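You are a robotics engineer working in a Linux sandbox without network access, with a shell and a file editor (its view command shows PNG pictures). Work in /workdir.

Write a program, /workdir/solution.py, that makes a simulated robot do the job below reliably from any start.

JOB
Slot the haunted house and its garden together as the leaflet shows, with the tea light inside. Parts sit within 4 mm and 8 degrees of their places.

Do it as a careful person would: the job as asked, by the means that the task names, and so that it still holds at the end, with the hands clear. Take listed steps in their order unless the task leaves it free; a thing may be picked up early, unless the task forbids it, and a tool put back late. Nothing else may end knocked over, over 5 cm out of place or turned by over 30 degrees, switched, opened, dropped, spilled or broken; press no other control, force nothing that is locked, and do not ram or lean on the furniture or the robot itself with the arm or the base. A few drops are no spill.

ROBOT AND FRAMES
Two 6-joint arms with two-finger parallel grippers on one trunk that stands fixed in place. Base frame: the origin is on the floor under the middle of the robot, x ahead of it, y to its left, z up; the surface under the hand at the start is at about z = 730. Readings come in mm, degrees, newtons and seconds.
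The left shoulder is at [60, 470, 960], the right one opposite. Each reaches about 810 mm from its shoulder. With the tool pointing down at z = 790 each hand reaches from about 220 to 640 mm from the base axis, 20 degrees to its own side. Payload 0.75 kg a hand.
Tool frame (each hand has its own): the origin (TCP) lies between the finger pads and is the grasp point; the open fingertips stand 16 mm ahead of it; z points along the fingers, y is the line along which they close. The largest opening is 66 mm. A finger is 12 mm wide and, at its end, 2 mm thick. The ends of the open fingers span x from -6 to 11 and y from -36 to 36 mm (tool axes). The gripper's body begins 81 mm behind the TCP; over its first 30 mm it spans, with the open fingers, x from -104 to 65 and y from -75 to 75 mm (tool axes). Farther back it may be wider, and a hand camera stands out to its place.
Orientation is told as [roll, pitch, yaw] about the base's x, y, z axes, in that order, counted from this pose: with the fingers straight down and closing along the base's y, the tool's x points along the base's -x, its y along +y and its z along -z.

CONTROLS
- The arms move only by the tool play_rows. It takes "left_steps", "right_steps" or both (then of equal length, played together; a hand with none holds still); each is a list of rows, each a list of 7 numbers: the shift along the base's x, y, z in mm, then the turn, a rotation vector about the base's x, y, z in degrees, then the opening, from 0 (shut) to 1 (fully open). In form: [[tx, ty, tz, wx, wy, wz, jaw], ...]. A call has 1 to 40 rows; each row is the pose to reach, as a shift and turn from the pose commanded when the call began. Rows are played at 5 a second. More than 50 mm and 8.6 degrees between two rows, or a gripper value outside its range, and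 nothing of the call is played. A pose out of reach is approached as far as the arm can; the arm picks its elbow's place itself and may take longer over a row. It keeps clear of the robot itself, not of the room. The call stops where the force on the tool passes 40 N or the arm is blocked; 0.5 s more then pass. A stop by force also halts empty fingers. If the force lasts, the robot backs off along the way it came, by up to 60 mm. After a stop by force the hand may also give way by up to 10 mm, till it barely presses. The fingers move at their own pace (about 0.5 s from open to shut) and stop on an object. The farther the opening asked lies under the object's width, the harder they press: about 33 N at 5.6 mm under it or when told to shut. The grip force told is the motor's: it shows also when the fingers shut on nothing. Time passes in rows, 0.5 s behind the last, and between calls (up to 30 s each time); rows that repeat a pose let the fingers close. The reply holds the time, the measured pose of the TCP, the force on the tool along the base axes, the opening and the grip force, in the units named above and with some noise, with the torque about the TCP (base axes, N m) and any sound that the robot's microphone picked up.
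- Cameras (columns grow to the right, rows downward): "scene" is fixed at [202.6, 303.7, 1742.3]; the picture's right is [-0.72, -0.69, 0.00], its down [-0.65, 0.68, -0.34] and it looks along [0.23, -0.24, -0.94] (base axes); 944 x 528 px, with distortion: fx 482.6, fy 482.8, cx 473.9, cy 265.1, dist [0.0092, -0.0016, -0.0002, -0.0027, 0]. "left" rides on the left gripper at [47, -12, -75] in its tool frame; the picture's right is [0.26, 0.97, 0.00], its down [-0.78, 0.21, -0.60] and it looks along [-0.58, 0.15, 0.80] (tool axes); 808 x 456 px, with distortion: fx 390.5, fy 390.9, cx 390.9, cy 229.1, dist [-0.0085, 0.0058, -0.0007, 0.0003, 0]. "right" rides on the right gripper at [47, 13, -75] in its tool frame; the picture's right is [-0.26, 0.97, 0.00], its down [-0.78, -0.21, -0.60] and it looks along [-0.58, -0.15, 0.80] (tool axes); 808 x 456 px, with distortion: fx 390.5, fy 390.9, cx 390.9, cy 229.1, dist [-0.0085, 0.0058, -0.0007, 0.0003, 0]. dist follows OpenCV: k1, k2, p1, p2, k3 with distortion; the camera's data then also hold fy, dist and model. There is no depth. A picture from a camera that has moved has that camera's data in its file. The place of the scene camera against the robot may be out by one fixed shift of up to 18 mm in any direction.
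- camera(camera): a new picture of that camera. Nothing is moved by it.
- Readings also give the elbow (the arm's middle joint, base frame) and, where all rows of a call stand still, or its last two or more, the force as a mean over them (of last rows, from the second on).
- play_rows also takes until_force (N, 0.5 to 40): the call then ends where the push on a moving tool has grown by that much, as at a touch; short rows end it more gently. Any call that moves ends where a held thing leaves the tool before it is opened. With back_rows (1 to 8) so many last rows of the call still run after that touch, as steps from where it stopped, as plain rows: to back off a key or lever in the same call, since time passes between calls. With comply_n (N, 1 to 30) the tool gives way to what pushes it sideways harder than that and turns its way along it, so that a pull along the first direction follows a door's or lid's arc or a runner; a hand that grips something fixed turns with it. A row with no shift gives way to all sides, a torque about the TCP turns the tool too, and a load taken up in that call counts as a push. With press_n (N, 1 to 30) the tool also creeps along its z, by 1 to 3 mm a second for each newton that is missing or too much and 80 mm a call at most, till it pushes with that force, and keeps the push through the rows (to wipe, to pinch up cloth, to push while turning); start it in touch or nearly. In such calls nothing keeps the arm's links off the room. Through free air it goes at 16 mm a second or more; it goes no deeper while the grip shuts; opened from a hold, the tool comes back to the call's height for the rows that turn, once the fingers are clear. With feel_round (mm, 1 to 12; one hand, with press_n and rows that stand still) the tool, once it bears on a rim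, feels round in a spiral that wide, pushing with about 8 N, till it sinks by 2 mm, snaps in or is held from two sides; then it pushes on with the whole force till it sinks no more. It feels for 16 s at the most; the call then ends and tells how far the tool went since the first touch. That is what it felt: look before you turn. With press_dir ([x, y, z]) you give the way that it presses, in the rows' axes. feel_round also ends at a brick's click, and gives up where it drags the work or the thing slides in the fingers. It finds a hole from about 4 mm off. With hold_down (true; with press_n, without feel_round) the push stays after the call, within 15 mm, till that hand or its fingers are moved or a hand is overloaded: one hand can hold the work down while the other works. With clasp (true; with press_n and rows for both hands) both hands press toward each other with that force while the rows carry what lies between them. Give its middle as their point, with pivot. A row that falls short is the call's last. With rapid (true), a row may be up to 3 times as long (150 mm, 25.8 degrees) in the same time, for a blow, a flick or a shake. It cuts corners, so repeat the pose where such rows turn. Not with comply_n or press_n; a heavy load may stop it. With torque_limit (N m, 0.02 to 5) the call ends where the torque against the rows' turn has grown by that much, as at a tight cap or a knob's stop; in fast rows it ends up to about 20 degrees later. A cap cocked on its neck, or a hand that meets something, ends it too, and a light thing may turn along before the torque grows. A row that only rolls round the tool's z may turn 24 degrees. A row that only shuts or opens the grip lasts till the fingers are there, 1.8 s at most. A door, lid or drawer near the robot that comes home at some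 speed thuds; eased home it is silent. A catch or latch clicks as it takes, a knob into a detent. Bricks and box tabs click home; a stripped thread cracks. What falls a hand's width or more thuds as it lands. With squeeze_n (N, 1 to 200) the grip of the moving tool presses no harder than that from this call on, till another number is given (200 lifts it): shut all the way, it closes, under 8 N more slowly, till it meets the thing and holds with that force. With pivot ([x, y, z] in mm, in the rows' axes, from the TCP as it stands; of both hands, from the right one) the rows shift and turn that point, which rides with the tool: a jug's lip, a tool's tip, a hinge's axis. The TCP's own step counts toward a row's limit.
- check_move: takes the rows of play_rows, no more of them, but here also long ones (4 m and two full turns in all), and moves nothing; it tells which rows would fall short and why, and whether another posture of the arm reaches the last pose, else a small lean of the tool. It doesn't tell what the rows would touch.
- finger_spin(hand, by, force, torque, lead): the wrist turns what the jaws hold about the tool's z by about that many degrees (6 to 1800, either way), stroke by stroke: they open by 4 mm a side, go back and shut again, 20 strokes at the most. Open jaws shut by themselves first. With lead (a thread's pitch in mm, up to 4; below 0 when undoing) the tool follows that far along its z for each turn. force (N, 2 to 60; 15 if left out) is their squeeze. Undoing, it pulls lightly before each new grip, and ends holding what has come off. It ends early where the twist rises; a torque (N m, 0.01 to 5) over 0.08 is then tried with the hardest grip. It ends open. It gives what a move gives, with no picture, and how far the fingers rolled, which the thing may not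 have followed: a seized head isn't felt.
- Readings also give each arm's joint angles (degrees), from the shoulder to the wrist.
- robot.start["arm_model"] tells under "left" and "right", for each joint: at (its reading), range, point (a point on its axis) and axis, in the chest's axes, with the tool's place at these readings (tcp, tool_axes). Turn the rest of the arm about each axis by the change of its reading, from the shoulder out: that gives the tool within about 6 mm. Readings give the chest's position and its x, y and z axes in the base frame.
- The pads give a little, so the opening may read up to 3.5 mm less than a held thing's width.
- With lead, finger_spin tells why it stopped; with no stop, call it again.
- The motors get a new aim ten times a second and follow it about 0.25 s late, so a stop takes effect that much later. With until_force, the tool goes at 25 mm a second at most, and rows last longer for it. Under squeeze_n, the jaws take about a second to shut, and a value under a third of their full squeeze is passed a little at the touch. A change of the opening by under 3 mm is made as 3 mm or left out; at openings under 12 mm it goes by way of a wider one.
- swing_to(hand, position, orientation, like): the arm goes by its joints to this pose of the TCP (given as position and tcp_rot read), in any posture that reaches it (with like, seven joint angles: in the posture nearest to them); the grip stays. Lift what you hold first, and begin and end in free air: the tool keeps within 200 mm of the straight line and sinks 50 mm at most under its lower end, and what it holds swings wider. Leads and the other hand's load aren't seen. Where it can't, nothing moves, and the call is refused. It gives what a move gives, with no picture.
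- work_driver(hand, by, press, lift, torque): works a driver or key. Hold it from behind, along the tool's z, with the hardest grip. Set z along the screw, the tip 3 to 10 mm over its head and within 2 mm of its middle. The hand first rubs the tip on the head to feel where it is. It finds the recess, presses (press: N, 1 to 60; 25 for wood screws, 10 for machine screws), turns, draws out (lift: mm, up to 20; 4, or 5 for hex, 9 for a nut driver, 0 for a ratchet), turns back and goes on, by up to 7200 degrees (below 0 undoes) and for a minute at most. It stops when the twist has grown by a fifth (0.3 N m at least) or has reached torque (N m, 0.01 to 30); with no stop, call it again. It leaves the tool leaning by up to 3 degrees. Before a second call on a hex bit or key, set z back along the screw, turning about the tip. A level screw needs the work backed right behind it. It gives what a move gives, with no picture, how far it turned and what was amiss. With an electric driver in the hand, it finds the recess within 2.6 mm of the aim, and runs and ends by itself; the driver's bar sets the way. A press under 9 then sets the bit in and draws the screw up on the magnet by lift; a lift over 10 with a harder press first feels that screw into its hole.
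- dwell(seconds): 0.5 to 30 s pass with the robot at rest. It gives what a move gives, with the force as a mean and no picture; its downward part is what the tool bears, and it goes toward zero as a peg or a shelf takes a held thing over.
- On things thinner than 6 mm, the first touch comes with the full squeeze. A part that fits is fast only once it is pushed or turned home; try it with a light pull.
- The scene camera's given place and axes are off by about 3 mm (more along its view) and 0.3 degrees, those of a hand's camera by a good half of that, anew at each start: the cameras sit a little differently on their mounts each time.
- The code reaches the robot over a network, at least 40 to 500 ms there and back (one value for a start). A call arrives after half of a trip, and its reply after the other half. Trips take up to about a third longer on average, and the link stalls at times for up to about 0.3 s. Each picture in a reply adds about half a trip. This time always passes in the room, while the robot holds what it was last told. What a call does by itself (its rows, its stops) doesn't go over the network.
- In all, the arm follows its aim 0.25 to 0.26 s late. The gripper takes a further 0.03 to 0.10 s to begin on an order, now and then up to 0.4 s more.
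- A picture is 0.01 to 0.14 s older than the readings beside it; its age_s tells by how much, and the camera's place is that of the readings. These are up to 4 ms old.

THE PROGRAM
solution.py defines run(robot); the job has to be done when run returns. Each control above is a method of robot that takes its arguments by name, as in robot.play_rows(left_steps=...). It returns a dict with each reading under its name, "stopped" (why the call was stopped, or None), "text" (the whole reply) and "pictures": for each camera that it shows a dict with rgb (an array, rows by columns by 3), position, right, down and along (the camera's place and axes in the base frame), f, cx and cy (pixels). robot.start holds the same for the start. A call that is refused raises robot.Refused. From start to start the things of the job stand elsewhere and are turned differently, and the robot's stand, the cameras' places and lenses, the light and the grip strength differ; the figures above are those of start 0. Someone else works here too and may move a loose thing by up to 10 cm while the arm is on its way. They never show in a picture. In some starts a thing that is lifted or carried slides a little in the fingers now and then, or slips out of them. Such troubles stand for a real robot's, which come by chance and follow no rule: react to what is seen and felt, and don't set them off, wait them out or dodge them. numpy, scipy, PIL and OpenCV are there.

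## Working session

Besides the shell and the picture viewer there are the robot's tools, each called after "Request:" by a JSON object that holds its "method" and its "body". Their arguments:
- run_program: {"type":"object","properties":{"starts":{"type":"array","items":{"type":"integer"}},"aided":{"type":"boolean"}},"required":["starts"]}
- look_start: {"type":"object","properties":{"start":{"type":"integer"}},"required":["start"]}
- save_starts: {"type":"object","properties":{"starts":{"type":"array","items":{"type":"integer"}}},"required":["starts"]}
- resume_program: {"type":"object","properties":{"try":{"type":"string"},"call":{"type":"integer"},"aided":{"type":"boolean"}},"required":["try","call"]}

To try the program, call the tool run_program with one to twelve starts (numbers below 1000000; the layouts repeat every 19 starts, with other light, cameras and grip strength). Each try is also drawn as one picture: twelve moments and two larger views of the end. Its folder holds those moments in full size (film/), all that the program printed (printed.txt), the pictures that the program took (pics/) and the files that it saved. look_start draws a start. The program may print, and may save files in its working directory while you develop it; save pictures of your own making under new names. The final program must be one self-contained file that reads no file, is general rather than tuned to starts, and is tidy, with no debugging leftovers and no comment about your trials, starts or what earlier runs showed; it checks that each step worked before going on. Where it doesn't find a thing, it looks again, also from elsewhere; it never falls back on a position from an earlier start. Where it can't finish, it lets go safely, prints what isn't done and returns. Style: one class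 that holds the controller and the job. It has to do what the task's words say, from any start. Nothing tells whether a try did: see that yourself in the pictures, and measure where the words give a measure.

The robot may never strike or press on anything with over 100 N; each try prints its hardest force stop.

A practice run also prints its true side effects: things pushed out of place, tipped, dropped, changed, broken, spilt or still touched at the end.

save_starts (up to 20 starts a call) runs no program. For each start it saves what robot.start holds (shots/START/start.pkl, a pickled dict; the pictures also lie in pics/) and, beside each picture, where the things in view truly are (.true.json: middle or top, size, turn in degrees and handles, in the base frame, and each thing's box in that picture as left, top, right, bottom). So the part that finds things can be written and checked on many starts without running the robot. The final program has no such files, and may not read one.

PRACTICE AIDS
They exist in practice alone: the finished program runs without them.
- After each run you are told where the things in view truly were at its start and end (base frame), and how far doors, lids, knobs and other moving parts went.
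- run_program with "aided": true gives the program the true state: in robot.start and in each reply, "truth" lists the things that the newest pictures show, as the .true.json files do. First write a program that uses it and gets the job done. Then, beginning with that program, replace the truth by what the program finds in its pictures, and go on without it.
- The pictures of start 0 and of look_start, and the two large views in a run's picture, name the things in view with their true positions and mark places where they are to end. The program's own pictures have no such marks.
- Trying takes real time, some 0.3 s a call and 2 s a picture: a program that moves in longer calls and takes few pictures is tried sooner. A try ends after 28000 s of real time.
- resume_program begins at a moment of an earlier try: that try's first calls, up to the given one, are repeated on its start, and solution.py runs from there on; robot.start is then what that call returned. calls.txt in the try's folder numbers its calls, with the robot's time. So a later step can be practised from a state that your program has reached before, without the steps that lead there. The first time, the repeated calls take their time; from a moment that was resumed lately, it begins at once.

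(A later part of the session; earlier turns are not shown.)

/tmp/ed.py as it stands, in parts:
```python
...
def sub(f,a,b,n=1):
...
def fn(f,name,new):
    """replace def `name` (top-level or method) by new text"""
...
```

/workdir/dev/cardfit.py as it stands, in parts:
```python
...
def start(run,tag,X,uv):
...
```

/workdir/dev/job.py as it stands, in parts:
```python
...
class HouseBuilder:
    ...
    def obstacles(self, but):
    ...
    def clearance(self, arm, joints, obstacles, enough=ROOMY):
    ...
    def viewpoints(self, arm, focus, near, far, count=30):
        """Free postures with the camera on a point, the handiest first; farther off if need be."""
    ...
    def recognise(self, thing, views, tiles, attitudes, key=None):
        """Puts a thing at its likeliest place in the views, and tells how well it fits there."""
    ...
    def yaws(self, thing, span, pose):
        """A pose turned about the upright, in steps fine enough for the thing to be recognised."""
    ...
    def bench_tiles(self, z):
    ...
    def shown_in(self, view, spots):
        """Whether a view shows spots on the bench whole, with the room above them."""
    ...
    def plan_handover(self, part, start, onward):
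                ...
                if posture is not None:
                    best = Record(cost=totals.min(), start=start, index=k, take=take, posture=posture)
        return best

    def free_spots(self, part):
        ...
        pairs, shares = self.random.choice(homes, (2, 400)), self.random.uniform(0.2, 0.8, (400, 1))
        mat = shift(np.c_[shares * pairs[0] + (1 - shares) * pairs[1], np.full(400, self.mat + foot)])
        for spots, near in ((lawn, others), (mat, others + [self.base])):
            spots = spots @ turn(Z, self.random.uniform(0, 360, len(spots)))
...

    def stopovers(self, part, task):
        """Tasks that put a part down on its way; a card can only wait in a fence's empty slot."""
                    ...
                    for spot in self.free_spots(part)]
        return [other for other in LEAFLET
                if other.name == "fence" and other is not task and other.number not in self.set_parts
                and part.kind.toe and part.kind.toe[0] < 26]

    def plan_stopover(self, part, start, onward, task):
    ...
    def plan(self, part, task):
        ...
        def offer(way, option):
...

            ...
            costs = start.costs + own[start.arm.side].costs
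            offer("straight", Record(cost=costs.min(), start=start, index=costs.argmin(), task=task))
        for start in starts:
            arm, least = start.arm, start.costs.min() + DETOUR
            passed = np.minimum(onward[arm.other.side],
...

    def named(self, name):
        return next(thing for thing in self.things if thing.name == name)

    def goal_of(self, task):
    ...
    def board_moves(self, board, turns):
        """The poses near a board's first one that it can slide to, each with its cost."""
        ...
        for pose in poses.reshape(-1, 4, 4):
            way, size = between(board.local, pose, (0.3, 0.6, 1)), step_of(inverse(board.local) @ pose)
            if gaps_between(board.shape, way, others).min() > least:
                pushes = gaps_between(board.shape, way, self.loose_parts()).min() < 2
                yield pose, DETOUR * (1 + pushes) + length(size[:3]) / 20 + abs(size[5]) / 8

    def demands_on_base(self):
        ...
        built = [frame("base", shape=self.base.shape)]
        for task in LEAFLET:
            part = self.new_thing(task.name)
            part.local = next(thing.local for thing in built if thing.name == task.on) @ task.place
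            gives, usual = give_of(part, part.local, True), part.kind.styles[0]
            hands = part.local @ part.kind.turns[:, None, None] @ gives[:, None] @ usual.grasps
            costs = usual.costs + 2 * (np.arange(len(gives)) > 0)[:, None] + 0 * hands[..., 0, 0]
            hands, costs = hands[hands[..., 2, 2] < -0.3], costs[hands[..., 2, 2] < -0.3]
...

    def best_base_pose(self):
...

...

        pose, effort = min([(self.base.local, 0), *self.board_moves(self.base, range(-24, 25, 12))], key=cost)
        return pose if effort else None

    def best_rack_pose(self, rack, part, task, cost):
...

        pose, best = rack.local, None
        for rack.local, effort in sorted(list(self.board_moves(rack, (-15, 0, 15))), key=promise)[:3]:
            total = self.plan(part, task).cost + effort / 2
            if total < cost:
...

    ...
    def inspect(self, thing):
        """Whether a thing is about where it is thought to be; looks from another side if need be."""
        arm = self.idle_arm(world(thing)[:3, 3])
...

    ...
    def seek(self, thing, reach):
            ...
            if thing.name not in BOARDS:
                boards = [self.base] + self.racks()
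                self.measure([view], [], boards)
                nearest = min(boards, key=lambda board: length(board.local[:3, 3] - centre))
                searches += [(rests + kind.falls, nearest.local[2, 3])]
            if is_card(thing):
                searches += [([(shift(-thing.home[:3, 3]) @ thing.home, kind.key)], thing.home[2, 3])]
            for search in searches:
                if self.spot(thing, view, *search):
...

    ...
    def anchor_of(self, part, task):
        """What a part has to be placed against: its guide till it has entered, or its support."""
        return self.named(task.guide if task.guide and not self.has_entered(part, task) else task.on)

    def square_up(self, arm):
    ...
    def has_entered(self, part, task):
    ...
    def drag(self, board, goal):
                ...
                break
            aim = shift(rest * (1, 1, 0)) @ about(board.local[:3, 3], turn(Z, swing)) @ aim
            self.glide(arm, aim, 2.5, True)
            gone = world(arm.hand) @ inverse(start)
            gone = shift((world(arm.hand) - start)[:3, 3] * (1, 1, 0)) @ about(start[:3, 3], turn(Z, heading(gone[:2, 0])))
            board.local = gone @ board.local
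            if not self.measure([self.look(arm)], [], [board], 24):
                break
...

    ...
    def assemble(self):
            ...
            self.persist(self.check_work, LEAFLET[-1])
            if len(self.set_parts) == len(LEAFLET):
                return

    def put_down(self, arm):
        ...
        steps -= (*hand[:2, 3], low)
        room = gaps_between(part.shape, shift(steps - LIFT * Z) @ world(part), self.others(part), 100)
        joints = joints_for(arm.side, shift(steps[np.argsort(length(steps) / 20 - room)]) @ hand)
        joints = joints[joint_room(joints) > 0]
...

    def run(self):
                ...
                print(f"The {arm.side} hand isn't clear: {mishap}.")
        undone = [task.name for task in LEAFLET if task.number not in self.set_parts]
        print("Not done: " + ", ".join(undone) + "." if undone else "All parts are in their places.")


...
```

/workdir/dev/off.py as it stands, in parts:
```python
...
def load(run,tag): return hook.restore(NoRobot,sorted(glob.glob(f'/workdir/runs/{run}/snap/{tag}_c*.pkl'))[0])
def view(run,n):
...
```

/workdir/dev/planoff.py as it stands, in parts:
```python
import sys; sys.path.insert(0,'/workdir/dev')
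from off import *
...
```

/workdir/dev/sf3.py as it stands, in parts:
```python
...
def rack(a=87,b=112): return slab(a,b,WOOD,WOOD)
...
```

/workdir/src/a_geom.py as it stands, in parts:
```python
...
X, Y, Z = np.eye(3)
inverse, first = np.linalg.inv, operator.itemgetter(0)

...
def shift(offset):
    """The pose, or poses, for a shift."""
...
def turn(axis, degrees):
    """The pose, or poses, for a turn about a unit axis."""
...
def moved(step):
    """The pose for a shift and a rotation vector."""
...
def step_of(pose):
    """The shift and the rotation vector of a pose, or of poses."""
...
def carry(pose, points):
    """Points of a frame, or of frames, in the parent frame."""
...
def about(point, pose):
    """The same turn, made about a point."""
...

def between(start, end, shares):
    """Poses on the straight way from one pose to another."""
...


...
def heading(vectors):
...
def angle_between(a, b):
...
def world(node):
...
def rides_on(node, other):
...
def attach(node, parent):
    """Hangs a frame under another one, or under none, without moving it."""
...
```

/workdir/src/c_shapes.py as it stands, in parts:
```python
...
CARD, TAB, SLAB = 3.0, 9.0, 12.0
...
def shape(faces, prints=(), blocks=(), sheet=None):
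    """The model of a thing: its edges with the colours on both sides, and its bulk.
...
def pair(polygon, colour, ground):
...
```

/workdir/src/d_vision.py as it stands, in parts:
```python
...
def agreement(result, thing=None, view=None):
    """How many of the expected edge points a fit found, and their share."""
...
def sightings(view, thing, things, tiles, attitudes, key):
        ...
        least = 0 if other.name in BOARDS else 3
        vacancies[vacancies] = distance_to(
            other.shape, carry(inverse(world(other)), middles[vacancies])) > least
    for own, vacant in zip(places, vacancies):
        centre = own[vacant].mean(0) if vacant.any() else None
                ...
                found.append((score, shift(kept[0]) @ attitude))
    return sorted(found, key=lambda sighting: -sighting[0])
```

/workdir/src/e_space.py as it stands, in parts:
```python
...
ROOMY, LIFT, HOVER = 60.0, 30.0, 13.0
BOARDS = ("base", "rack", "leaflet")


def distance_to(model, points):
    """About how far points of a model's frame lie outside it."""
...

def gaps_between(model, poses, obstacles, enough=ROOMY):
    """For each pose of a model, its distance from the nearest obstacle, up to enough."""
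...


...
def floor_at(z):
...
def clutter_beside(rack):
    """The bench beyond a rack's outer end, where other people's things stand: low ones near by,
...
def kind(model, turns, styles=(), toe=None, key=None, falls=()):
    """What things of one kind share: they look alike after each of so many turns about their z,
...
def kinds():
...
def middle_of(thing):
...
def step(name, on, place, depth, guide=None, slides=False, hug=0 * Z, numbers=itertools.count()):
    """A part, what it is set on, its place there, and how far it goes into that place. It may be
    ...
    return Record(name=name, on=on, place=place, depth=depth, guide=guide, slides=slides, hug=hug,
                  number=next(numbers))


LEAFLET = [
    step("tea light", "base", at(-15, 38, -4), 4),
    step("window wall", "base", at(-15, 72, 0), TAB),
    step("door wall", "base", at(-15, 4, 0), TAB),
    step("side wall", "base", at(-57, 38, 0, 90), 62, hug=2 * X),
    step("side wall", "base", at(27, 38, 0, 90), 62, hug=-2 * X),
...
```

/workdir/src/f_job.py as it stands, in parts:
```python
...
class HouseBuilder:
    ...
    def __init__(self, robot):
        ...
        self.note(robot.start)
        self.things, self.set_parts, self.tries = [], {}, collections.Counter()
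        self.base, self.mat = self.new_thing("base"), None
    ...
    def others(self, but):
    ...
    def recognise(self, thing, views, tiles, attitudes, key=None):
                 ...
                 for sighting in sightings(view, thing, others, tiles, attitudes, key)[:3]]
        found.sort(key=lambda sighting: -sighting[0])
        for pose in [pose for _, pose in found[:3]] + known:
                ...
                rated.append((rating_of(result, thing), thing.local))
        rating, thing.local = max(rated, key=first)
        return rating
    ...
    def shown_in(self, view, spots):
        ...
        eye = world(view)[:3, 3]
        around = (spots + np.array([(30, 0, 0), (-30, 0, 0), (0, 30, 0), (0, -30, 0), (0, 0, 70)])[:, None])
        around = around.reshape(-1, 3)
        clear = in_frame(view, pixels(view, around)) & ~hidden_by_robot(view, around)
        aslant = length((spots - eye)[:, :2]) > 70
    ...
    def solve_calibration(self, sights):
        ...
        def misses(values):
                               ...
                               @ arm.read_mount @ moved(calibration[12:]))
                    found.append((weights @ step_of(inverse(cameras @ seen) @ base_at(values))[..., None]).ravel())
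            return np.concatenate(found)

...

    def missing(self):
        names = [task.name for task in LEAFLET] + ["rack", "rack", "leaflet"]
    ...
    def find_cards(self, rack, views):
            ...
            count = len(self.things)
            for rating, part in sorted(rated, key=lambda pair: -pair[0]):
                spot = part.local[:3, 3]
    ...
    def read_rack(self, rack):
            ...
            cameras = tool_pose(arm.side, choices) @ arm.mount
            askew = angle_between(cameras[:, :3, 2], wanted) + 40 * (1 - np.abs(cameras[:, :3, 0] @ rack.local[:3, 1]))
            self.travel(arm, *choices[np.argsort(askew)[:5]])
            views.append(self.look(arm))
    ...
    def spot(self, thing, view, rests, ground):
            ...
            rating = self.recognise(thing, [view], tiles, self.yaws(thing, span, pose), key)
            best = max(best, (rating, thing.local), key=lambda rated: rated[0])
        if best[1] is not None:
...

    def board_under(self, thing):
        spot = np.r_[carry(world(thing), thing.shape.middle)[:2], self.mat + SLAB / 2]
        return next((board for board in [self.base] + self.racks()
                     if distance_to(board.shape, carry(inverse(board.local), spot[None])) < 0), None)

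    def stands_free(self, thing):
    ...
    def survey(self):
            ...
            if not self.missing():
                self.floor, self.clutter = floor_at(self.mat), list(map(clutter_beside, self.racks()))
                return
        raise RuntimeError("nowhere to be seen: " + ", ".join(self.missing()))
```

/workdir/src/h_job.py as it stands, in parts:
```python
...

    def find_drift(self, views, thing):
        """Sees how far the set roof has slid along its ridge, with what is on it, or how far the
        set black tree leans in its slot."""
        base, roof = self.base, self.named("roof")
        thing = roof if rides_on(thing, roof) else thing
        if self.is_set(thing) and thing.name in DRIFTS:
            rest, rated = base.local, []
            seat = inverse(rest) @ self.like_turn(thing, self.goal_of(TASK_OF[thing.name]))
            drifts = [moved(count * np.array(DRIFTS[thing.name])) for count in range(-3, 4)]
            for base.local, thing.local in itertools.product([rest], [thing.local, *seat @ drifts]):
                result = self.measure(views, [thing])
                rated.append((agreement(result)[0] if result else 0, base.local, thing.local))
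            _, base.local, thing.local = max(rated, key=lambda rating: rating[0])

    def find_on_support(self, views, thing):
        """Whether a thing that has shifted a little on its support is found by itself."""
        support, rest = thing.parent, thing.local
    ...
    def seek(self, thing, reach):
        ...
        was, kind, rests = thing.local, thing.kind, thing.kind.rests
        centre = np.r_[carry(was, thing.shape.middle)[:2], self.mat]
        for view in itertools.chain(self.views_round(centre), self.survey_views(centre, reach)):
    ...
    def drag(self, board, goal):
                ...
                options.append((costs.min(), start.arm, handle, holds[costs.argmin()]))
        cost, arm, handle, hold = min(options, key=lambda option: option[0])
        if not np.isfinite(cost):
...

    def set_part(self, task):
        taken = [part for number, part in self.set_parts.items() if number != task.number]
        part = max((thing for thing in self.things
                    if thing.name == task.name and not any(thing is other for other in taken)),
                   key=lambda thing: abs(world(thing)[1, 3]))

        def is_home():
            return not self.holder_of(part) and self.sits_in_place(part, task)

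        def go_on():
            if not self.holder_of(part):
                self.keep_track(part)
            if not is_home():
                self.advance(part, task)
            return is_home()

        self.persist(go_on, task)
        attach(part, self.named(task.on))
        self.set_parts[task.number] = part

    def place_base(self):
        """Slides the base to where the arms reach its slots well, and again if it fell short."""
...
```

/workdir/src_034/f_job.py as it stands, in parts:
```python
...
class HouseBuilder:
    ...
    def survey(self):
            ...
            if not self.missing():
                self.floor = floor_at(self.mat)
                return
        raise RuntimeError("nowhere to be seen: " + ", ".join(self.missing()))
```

```bash
cd /workdir; python3 - <<'E'
import sys; sys.path.insert(0,'/workdir/dev')
from ed import *
sub('a_geom.py','inverse, first = np.linalg.inv, operator.itemgetter(0)','inverse, by_figure = np.linalg.inv, operator.itemgetter(0)')
sub('f_job.py','max(rated, key=first)','max(rated, key=by_figure)')
sub('d_vision.py','sorted(found, key=lambda sighting: -sighting[0])','sorted(found, key=by_figure, reverse=True)')
sub('f_job.py','found.sort(key=lambda sighting: -sighting[0])','found.sort(key=by_figure, reverse=True)')
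sub('f_job.py','sorted(rated, key=lambda pair: -pair[0])','sorted(rated, key=by_figure, reverse=True)')
sub('f_job.py','key=lambda rated: rated[0])','key=by_figure)')
sub('h_job.py','max(rated, key=lambda rating: rating[0])','max(rated, key=by_figure)')
sub('h_job.py','min(options, key=lambda option: option[0])','min(options, key=by_figure)')
sub('h_job.py','np.r_[carry(was, thing.shape.middle)[:2], self.mat]','np.r_[middle_of(thing)[:2], self.mat]')
sub('h_job.py','''        part = max((thing for thing in self.things
                    if thing.name == task.name and not any(thing is other for other in taken)),
''','''        part = max((thing for thing in self.things if thing.name == task.name and thing not in taken),
''')
fn('h_job.py','set_part','''
    def set_part(self, task):
        """Does one step of the leaflet; of two like parts, it takes the outer one first."""
        free = [thing for thing in self.things
                if thing.name == task.name and thing not in self.set_parts.values()]
        part = max(free, key=lambda thing: abs(world(thing)[1, 3]))

        def is_home():
            return not self.holder_of(part) and self.sits_in_place(part, task)

        def go_on():
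            if not self.holder_of(part):
                self.keep_track(part)
            if not is_home():
                self.advance(part, task)
            return is_home()

        self.persist(go_on, task)
        attach(part, self.named(task.on))
        self.set_parts[task.number] = part
''')
fn('f_job.py','board_under','''
    def board_under(self, thing):
        spot = np.r_[middle_of(thing)[:2], self.mat + SLAB / 2]
        return next((board for board in [self.base] + self.racks() if is_inside(board, [spot])), None)
''')
E
sed -n '/def board_under/,/def survey(/p' src/f_job.py; sed -n 1,110p src/c_shapes.py
```

```text
    def board_under(self, thing):
        spot = np.r_[middle_of(thing)[:2], self.mat + SLAB / 2]
        return next((board for board in [self.base] + self.racks() if is_inside(board, [spot])), None)

    def stands_free(self, thing):
        """Whether a thing lies clear of the boards, rather than in one of them."""
        boards = [other for other in self.things if other.name in ("base", "rack")]
        low = carry(thing.local, thing.shape.cloud)
        low = low[low[:, 2] < low[:, 2].min() + 2] * (1, 1, 0) + (self.mat + SLAB / 2) * Z
        return all((distance_to(board.shape, carry(inverse(board.local), low)) < -4).mean() < 0.3
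                   for board in boards)

    def survey(self):
# -------------------------------------------------------------------- shapes

ANY = (np.nan,) * 3
GREEN, EARTH, STONE = (120, 161, 114), (150, 112, 78), (200, 185, 164)
RIM, SLOT, WOOD, GRAIN = (215, 205, 180), (50, 42, 34), (186, 145, 104), (145, 110, 80)
PURPLE, YELLOW, INK, WHITE = (135, 96, 140), (217, 162, 55), (54, 45, 42), (215, 197, 178)
GREY, ASH, ORANGE, VIOLET = (130, 120, 116), (135, 125, 120), (200, 90, 40), (90, 55, 90)
BLACK, BROWN, SLATE, BRICK = (52, 43, 38), (112, 71, 42), (60, 52, 60), (138, 70, 57)
BOARD = (175, 155, 135)
CARD, TAB, SLAB = 3.0, 9.0, 12.0


def sides_of(corners):
    return zip(corners, np.roll(corners, -1, axis=0))


def normal_of(corners):
    return unit(np.cross(corners, np.roll(corners, -1, axis=0)).sum(0))


def rectangle(u, v, half_u, half_v):
    return [(u + a * half_u, v + b * half_v) for a, b in ((-1, -1), (1, -1), (1, 1), (-1, 1))]


def arc(u, v, radius_u, radius_v, first, last, count):
    angles = np.radians(np.linspace(first, last, count))
    return list(zip(u + radius_u * np.cos(angles), v + radius_v * np.sin(angles)))


def oval(u, v, radius_u, radius_v, count=20):
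    swell = 1 + (np.pi / count) ** 2 / 3
    return arc(u, v, radius_u * swell, radius_v * swell, 0, 360 - 360 / count, count)


def flipped(outline):
    return [(-u, v) for u, v in outline[::-1]]


def mirrored(half):
    """A whole outline from its right half, which runs upward."""
    return half + [point for point in flipped(half) if abs(point[0]) > 1e-6]


def level(outline, z):
    return np.array([(u, v, z) for u, v in outline])


def prism(outline, low, high, colour, rim_colour):
    """Faces as (corners, colour); corners run anticlockwise as seen from outside."""
    walls = [(np.array([(*a, low), (*b, low), (*b, high), (*a, high)]), rim_colour)
             for a, b in sides_of(outline)]
    return [(level(outline, high), colour), (level(outline[::-1], low), colour)] + walls


def spaced(a, b, pitch):
    count = max(1, round(length(b - a) / pitch))
    return a + np.outer((np.arange(count) + 0.5) / count, b - a)


def face_points(corners, pitch):
    """Points along the rim of a face and over its inside."""
    normal, along = normal_of(corners), unit(corners[1] - corners[0])
    plane = from_axes(along, np.cross(normal, along), normal, corners[0])
    flat = carry(inverse(plane), corners)[:, :2].astype(np.float32)
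    grid = itertools.product(*(np.arange(a, b, pitch) for a, b in zip(flat.min(0), flat.max(0))))
    inside = [(u, v, 0) for u, v in grid if cv2.pointPolygonTest(flat, (u, v), True) > pitch / 2]
    rim = [spaced(a, b, pitch) for a, b in sides_of(corners)]
    return np.vstack([corners, *rim, carry(plane, np.reshape(inside, (-1, 3)))])


def thinned(points, pitch):
    return points[np.unique(np.round(points / pitch), axis=0, return_index=True)[1]]


def hull_planes(corners):
    top = (0, 0, 1, -corners[:, 2].max())
    return np.unique(np.vstack([ConvexHull(corners).equations, top]).round(5), axis=0)


def extent(points):
    middle = (points.min(0) + points.max(0)) / 2
    return dict(middle=middle, radius=length(points - middle).max())


def bunched(cloud, padding):
    """Points in compact bunches of equal size, so that far ones can be passed over."""
    depth = max(0, int(np.log2(len(cloud) / 20)))
    size = -(-len(cloud) // 2 ** depth)
    bunches = np.resize(np.c_[cloud, padding + 0 * cloud[:, 0]], (1, size * 2 ** depth, 4))
    for _ in range(depth):
        longest = np.ptp(bunches[..., :3], axis=1).argmax(1)
        order = bunches[np.arange(len(bunches)), :, longest].argsort(1)
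        bunches = np.take_along_axis(bunches, order[..., None], 1).reshape(2 * len(bunches), -1, 4)
    points, paddings = bunches[..., :3], bunches[..., 3]
    centres = points.mean(1)
    return dict(cloud=cloud, bunches=points, paddings=paddings, centres=centres,
                reaches=(length(points - centres[:, None]) + paddings).max(1))


def shape(faces, prints=(), blocks=(), sheet=None):
    """The model of a thing: its edges with the colours on both sides, and its bulk.

    A print is (corners, colour, colour around it). Blocks are the convex pieces
    that hide what lies behind them; a card has a sheet in their stead.
    """
    def beside(a, b, corners, colour):
        normal = normal_of(corners)
        return np.r_[normal, colour, np.abs((corners - a) @ np.cross(normal, unit(b - a))).max()]

    lines = [(a, b, beside(a, b, corners, colour), beside(a, b, corners, ground))
```

```bash
cd /workdir; python3 - <<'E'
import sys; sys.path.insert(0,'/workdir/dev')
from ed import *
sub('h_job.py','''        part = max(free, key=lambda thing: abs(world(thing)[1, 3]))
''','''        part = max(free, key=lambda thing: (self.has_entered(thing, task), abs(world(thing)[1, 3])))
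''')
sub('h_job.py','"""Does one step of the leaflet; of two like parts, it takes the outer one first."""','"""Does one step. Of two like parts it takes the outer one, unless one is there already."""')
sub('e_space.py','''def gaps_between(''','''def outside_by(thing, points):
    return distance_to(thing.shape, carry(inverse(world(thing)), points))


def gaps_between(''')
sub('d_vision.py','''        vacancies[vacancies] = distance_to(
            other.shape, carry(inverse(world(other)), middles[vacancies])) > least
''','''        vacancies[vacancies] = outside_by(other, middles[vacancies]) > least
''')
fn('f_job.py','board_under','''
    def board_under(self, thing):
        spot = np.r_[middle_of(thing)[:2], self.mat + SLAB / 2]
        return next((board for board in self.slabs() if outside_by(board, spot[None]) < 0), None)
''')
fn('f_job.py','stands_free','''
    def stands_free(self, thing):
        """Whether a thing lies clear of the boards, rather than in one of them."""
        low = carry(thing.local, thing.shape.cloud)
        low = low[low[:, 2] < low[:, 2].min() + 2] * (1, 1, 0) + (self.mat + SLAB / 2) * Z
        return all((outside_by(board, low) < -4).mean() < 0.3 for board in self.slabs())
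''')
sub('f_job.py','''    def missing(self):''','''    def slabs(self):
        return [self.base] + self.racks()

    def missing(self):''')
sub('h_job.py','''                boards = [self.base] + self.racks()
                self.measure([view], [], boards)
                nearest = min(boards, key=''','''                self.measure([view], [], self.slabs())
                nearest = min(self.slabs(), key=''')
sub('f_job.py','''        around = (spots + np.array([(30, 0, 0), (-30, 0, 0), (0, 30, 0), (0, -30, 0), (0, 0, 70)])[:, None])
        around = around.reshape(-1, 3)
''','''        around = np.vstack([spots + offset for offset in (30 * X, -30 * X, 30 * Y, -30 * Y, 70 * Z)])
'''.replace('spots + offset for offset in','spots + step for step in'))
sub('f_job.py','''                    found.append((weights @ step_of(inverse(cameras @ seen) @ base_at(values))[..., None]).ravel())
''','''                    errors = step_of(inverse(cameras @ seen) @ base_at(values))
                    found.append((weights @ errors[..., None]).ravel())
''')
sub('f_job.py','''            askew = angle_between(cameras[:, :3, 2], wanted) + 40 * (1 - np.abs(cameras[:, :3, 0] @ rack.local[:3, 1]))
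''','''            askew = (angle_between(cameras[:, :3, 2], wanted)
                     + 40 * (1 - np.abs(cameras[:, :3, 0] @ rack.local[:3, 1])))
''')
sub('f_job.py','''                self.floor, self.clutter = floor_at(self.mat), list(map(clutter_beside, self.racks()))
''','''                self.floor = floor_at(self.mat)
                self.clutter = [clutter_beside(rack) for rack in self.racks()]
''')
sub('g_job.py','''                    best = Record(cost=totals.min(), start=start, index=k, take=take, posture=posture)
''','''                    best = Record(cost=totals.min(), start=start, index=k, take=take,
                                  posture=posture)
''')
sub('g_job.py','''        mat = shift(np.c_[shares * pairs[0] + (1 - shares) * pairs[1], np.full(400, self.mat + foot)])
''','''        amid = shares * pairs[0] + (1 - shares) * pairs[1]
        mat = shift(np.c_[amid, np.full(len(amid), self.mat + foot)])
''')
sub('g_job.py','''        return [other for other in LEAFLET
                if other.name == "fence" and other is not task and other.number not in self.set_parts
                and part.kind.toe and part.kind.toe[0] < 26]
''','''        fits = part.kind.toe and part.kind.toe[0] <= self.kinds["fence"].toe[0]
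        return [other for other in self.open_tasks()
                if fits and other.name == "fence" and other is not task]
''')
sub('g_job.py','''            offer("straight", Record(cost=costs.min(), start=start, index=costs.argmin(), task=task))
''','''            offer("straight",
                  Record(cost=costs.min(), start=start, index=costs.argmin(), task=task))
''')
sub('g_job.py','''    def named(self, name):''','''    def open_tasks(self):
        return [task for task in LEAFLET if task.number not in self.set_parts]

    def named(self, name):''')
sub('g_job.py','''            way, size = between(board.local, pose, (0.3, 0.6, 1)), step_of(inverse(board.local) @ pose)
            if gaps_between(board.shape, way, others).min() > least:
''','''            way = between(board.local, pose, (0.3, 0.6, 1))
            if gaps_between(board.shape, way, others).min() > least:
                size = step_of(inverse(board.local) @ pose)
''')
sub('g_job.py','''        pose, effort = min([(self.base.local, 0), *self.board_moves(self.base, range(-24, 25, 12))], key=cost)
''','''        moves = self.board_moves(self.base, range(-24, 25, 12))
        pose, effort = min([(self.base.local, 0), *moves], key=cost)
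''')
sub('g_job.py','''        pose, best = rack.local, None
        for rack.local, effort in sorted(list(self.board_moves(rack, (-15, 0, 15))), key=promise)[:3]:
''','''        pose, best, moves = rack.local, None, list(self.board_moves(rack, (-15, 0, 15)))
        for move, effort in sorted(moves, key=promise)[:3]:
            rack.local = move
''')
sub('h_job.py','"""Whether a thing is about where it is thought to be; looks from another side if need be."""','"""Whether a thing is about where it is thought to be; looks twice if need be."""')
sub('h_job.py','''                searches += [([(shift(-thing.home[:3, 3]) @ thing.home, kind.key)], thing.home[2, 3])]
''','''                upright = shift(-thing.home[:3, 3]) @ thing.home
                searches += [([(upright, kind.key)], thing.home[2, 3])]
''')
sub('h_job.py','''        return self.named(task.guide if task.guide and not self.has_entered(part, task) else task.on)
''','''        guided = task.guide and not self.has_entered(part, task)
        return self.named(task.guide if guided else task.on)
''')
sub('h_job.py','''            gone = world(arm.hand) @ inverse(start)
            gone = shift((world(arm.hand) - start)[:3, 3] * (1, 1, 0)) @ about(start[:3, 3], turn(Z, heading(gone[:2, 0])))
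            board.local = gone @ board.local
''','''            gone, swung = world(arm.hand) - start, heading((world(arm.hand) @ inverse(start))[:2, 0])
            board.local = sliding(gone[:3, 3], swung, start) @ board.local
'''.replace('''            gone, swung = world(arm.hand) - start, heading((world(arm.hand) @ inverse(start))[:2, 0])
            board.local = sliding(gone[:3, 3], swung, start) @ board.local
''','''            swung = heading((world(arm.hand) @ inverse(start))[:2, 0])
            board.local = sliding((world(arm.hand) - start)[:3, 3], swung, start) @ board.local
'''))
sub('h_job.py','''            aim = shift(rest * (1, 1, 0)) @ about(board.local[:3, 3], turn(Z, swing)) @ aim
''','''            aim = sliding(rest, swing, board.local) @ aim
''')
sub('a_geom.py','''def between(''','''def sliding(offset, swing, pose):
    """A motion in the level: a swing about the upright through a pose, and a shift."""
    return shift(offset * (1, 1, 0)) @ about(pose[:3, 3], turn(Z, swing))


def between(''')
sub('h_job.py','''        room = gaps_between(part.shape, shift(steps - LIFT * Z) @ world(part), self.others(part), 100)
''','''        spots = shift(steps - LIFT * Z) @ world(part)
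        room = gaps_between(part.shape, spots, self.others(part), 100)
''')
sub('h_job.py','''        undone = [task.name for task in LEAFLET if task.number not in self.set_parts]
        print("Not done: " + ", ".join(undone) + "." if undone else "All parts are in their places.")
''','''        undone = ", ".join(task.name for task in self.open_tasks())
        print(f"Not done: {undone}." if undone else "All parts are in their places.")
''')
sub('h_job.py','''                for task in LEAFLET:
                    if task.number not in self.set_parts:
                        if len(self.set_parts) == 1:
                            self.persist(self.place_base, task)
                        self.set_part(task)
''','''                for task in self.open_tasks():
                    if len(self.set_parts) == 1:
                        self.persist(self.place_base, task)
                    self.set_part(task)
''')
sub('h_job.py','''            if len(self.set_parts) == len(LEAFLET):
''','''            if not self.open_tasks():
''')
sub('c_shapes.py','''    grid = itertools.product(*(np.arange(a, b, pitch) for a, b in zip(flat.min(0), flat.max(0))))
    inside = [(u, v, 0) for u, v in grid if''','''    spots = itertools.product(*(np.arange(a, b, pitch) for a, b in zip(flat.min(0), flat.max(0))))
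    inside = [(u, v, 0) for u, v in spots if''')
sub('f_job.py','spots + step for step in','spots + side for side in')
E
python3 dev/build.py; awk 'length>100 {print FILENAME":"FNR": "$0}' src/*.py; cat > /tmp/unused.py <<'E'
import ast,sys,builtins,collections
src=open(sys.argv[1]).read();t=ast.parse(src)
loads=collections.Counter(n.id for n in ast.walk(t) if isinstance(n,ast.Name) and isinstance(n.ctx,ast.Load))
attrs=collections.Counter(n.attr for n in ast.walk(t) if isinstance(n,ast.Attribute) and isinstance(n.ctx,ast.Load))
strs={n.value for n in ast.walk(t) if isinstance(n,ast.Constant) and isinstance(n.value,str)}
G=set()
for n in t.body:
    if isinstance(n,(ast.FunctionDef,ast.ClassDef)): G.add(n.name)
    elif isinstance(n,ast.Assign): G|={x.id for y in n.targets for x in ast.walk(y) if isinstance(x,ast.Name)}
    elif isinstance(n,(ast.Import,ast.ImportFrom)): G|={a.asname or a.name for a in n.names}
print('unused globals',[g for g in G if not loads[g]])
for c in t.body:
    if isinstance(c,ast.ClassDef): print('unused methods',[f.name for f in c.body if isinstance(f,ast.FunctionDef) and not attrs[f.name]])
kw={k.arg for n in ast.walk(t) if isinstance(n,ast.Call) and getattr(n.func,'id','') in('Record','frame','dict') for k in n.keywords if k.arg}
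print('unused fields',[k for k in kw if not attrs[k] and k not in strs])
def top():
    for n in t.body:
        if isinstance(n,ast.FunctionDef): yield n
        if isinstance(n,ast.ClassDef): yield from (f for f in n.body if isinstance(f,ast.FunctionDef))
for f in top():
    st={n.id for n in ast.walk(f) if isinstance(n,ast.Name) and isinstance(n.ctx,ast.Store)}|{a.arg for n in ast.walk(f) if isinstance(n,ast.arguments) for a in n.args+[x for x in(n.vararg,n.kwarg) if x]}|{n.name for n in ast.walk(f) if isinstance(n,(ast.FunctionDef,ast.ExceptHandler)) and n is not f and n.name}
    ld={n.id for n in ast.walk(f) if isinstance(n,ast.Name) and isinstance(n.ctx,ast.Load)}
    if st-ld-{'_','self'}: print(f.name,'unused',st-ld-{'_','self'})
    if ld-st-G-set(dir(builtins)): print(f.name,'UNDEFINED',ld-st-G-set(dir(builtins)))
    if st&G: print(f.name,'shadows',st&G)
E
python3 /tmp/unused.py dev/job.py
```

```text
unused globals ['run']
unused methods ['__init__']
unused fields ['identity']
moved shadows {'step'}
between shadows {'step'}
cards shadows {'step'}
best_offset shadows {'step'}
fit shadows {'step'}
straddling shadows {'style'}
new_thing shadows {'kind'}
holds shadows {'style'}
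starts shadows {'style'}
find_drift shadows {'roof'}
seek shadows {'kind'}
grip shadows {'style'}
advance shadows {'style'}
```

```bash
cd /workdir; python3 - <<'E'
import sys,re,glob; sys.path.insert(0,'/workdir/dev')
from ed import *
for f in glob.glob('/workdir/src/*.py'):
    s=open(f).read()
    s=re.sub(r'(?<![\w.])step\(','new_task(',s);s=re.sub(r'(?<![\w.])style\(','new_style(',s);s=re.sub(r'(?<![\w.])kind\(','new_kind(',s)
    open(f,'w').write(s)
fn('h_job.py','find_drift','''
    def find_drift(self, views, thing):
        """Sees how far the set roof has slid along its ridge, with what is on it, or how far the
        set black tree leans in its slot."""
        if rides_on(thing, self.named("roof")):
            thing = self.named("roof")
        if self.is_set(thing) and thing.name in DRIFTS:
            rest, rated = self.base.local, []
            seat = inverse(rest) @ self.like_turn(thing, self.goal_of(TASK_OF[thing.name]))
            drifts = [moved(count * np.array(DRIFTS[thing.name])) for count in range(-3, 4)]
            for guess in [thing.local, *seat @ drifts]:
                self.base.local, thing.local = rest, guess
                result = self.measure(views, [thing])
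                rated.append((agreement(result)[0] if result else 0, self.base.local, thing.local))
            _, self.base.local, thing.local = max(rated, key=by_figure)
''')
sub('e_space.py','''def new_task(name, on, place, depth, guide=None, slides=False, hug=0 * Z, numbers=itertools.count()):''','''def new_task(name, on, place, depth, guide=None, slides=False, hug=0 * Z):''')
sub('e_space.py','''                  number=next(numbers))''','''                  number=next(TASK_NUMBERS))''')
sub('e_space.py','''BOARDS = ("base", "rack", "leaflet")
''','''BOARDS = ("base", "rack", "leaflet")
TASK_NUMBERS = itertools.count()
''')
E
awk 'length>100 {print FILENAME":"FNR": "$0}' src/*.py; grep -n -A1 "new_kind(\|new_style(" src/*.py | grep -v '^--' | cut -c1-130
```

```text
src/e_space.py:102:def new_style(width, grasps, costs=0, slack=16, squeeze=200, pinch=False, weak=False):
src/e_space.py-103-    """A way to hold a thing that is so wide between the fingers: its grasps, and their costs.
src/e_space.py:126:    return new_style(CARD, grasps[good], costs[good])
src/e_space.py-127-
src/e_space.py:147:    return [new_style(width, *map(np.concatenate, zip(*pinches)), squeeze=6, pinch=True)
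src/e_space.py-148-            for width, pinches in found.items()]
src/e_space.py:185:def new_kind(model, turns, styles=(), toe=None, key=None, falls=()):
src/e_space.py-186-    """What things of one kind share: they look alike after each of so many turns about their z,
src/e_space.py:200:    return new_kind(model, turns, [way for way in styles if len(way.grasps)], *traits, **more)
src/e_space.py-201-
src/e_space.py:214:        return [new_style(width, grasps, np.repeat(costs, len(grasps) // len(heights)), **more)]
src/e_space.py-215-
src/e_space.py:229:        "base": new_kind(garden(), 1, [new_style(15.5, rims, slack=30)],
src/e_space.py-230-                     key=key_colour(GREEN, 0, 70, 0.25)),
src/e_space.py:231:        "rack": new_kind(slab(82.5, 120.5, WOOD, GRAIN), 2, key=key_colour(WOOD, 0, 60, 0.4)),
src/e_space.py:232:        "leaflet": new_kind(leaflet(), 1)}
src/e_space.py-233-    found["tower"].rests.append(resting(tower(), 90 * Y, key_colour(YELLOW, 66, 36, 0.015)))
```

```bash
cd /workdir; python3 - <<'E'
import sys; sys.path.insert(0,'/workdir/dev')
from ed import *
sub('e_space.py','''slack=30)],
                     key=key''','''slack=30)],
                         key=key''')
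E
python3 dev/build.py; python3 /tmp/unused.py dev/job.py; grep -n "[^_.a-z]step(\|[^_.a-z]style(\|[^_.a-z]kind(" dev/hook.py dev/off.py dev/planoff.py dev/dbg.py; python3 dev/planoff.py 13 & cat > /tmp/t1.py <<'E'
import sys; sys.path.insert(0,'/workdir/dev')
from off import *
hook.LOG=sys.stdout
os.chdir('/tmp')
b=load('034_start124','seek');v=view('034_start124',int(sorted(glob.glob('/workdir/runs/034_start124/view*.pkl'))[0][-7:-4]))
r=b.racks()[0]
print(b.board_under(b.named('ghost')).name,b.stands_free(b.named('tower')),b.shown_in(v,b.bench_tiles(739)).sum())
print(b.recognise(b.base,[v],[b.base.local[:3,3]],b.yaws(b.base,16,turn(Z,heading(b.base.local[:2,0])))))
print(len(b.viewpoints(b.arms[0],np.array([450,100,760.]),200,300)),b.clearance(b.arms[0],b.arms[0].joints[None],b.obstacles(None)))
print([t.name for t in b.stopovers(b.named('ghost'),LEAFLET[14])],[t.name for t in b.stopovers(b.named('fence'),LEAFLET[15])],[t.name for t in b.stopovers(b.named('door wall'),LEAFLET[2])],b.kinds['door wall'].toe,b.kinds['fence'].toe)
E
python3 /tmp/t1.py; wait; cat dev/conf.json
```

```text
unused globals ['run']
unused methods ['__init__']
unused fields ['identity']
rack True 3
0.03491457437484674
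30 [60.]
['fence', 'fence'] ['fence'] [] (np.float64(32.25), 1.5, -9.0) (np.float64(23.5), 1.5, -9.0)
13 tea:r7 [[-42   0  12] t6] win:l5 doo:l6 sid:lH25 sid:lH20 roo:r2 bat:r2 tow:r1 cap:r3 bla:r1 bro:r3 gra:r2 gra:r0 pum:r9 gho:r6 fen:l2 fen:lH13 t26
{"keep":false,"maxfail":6}
```

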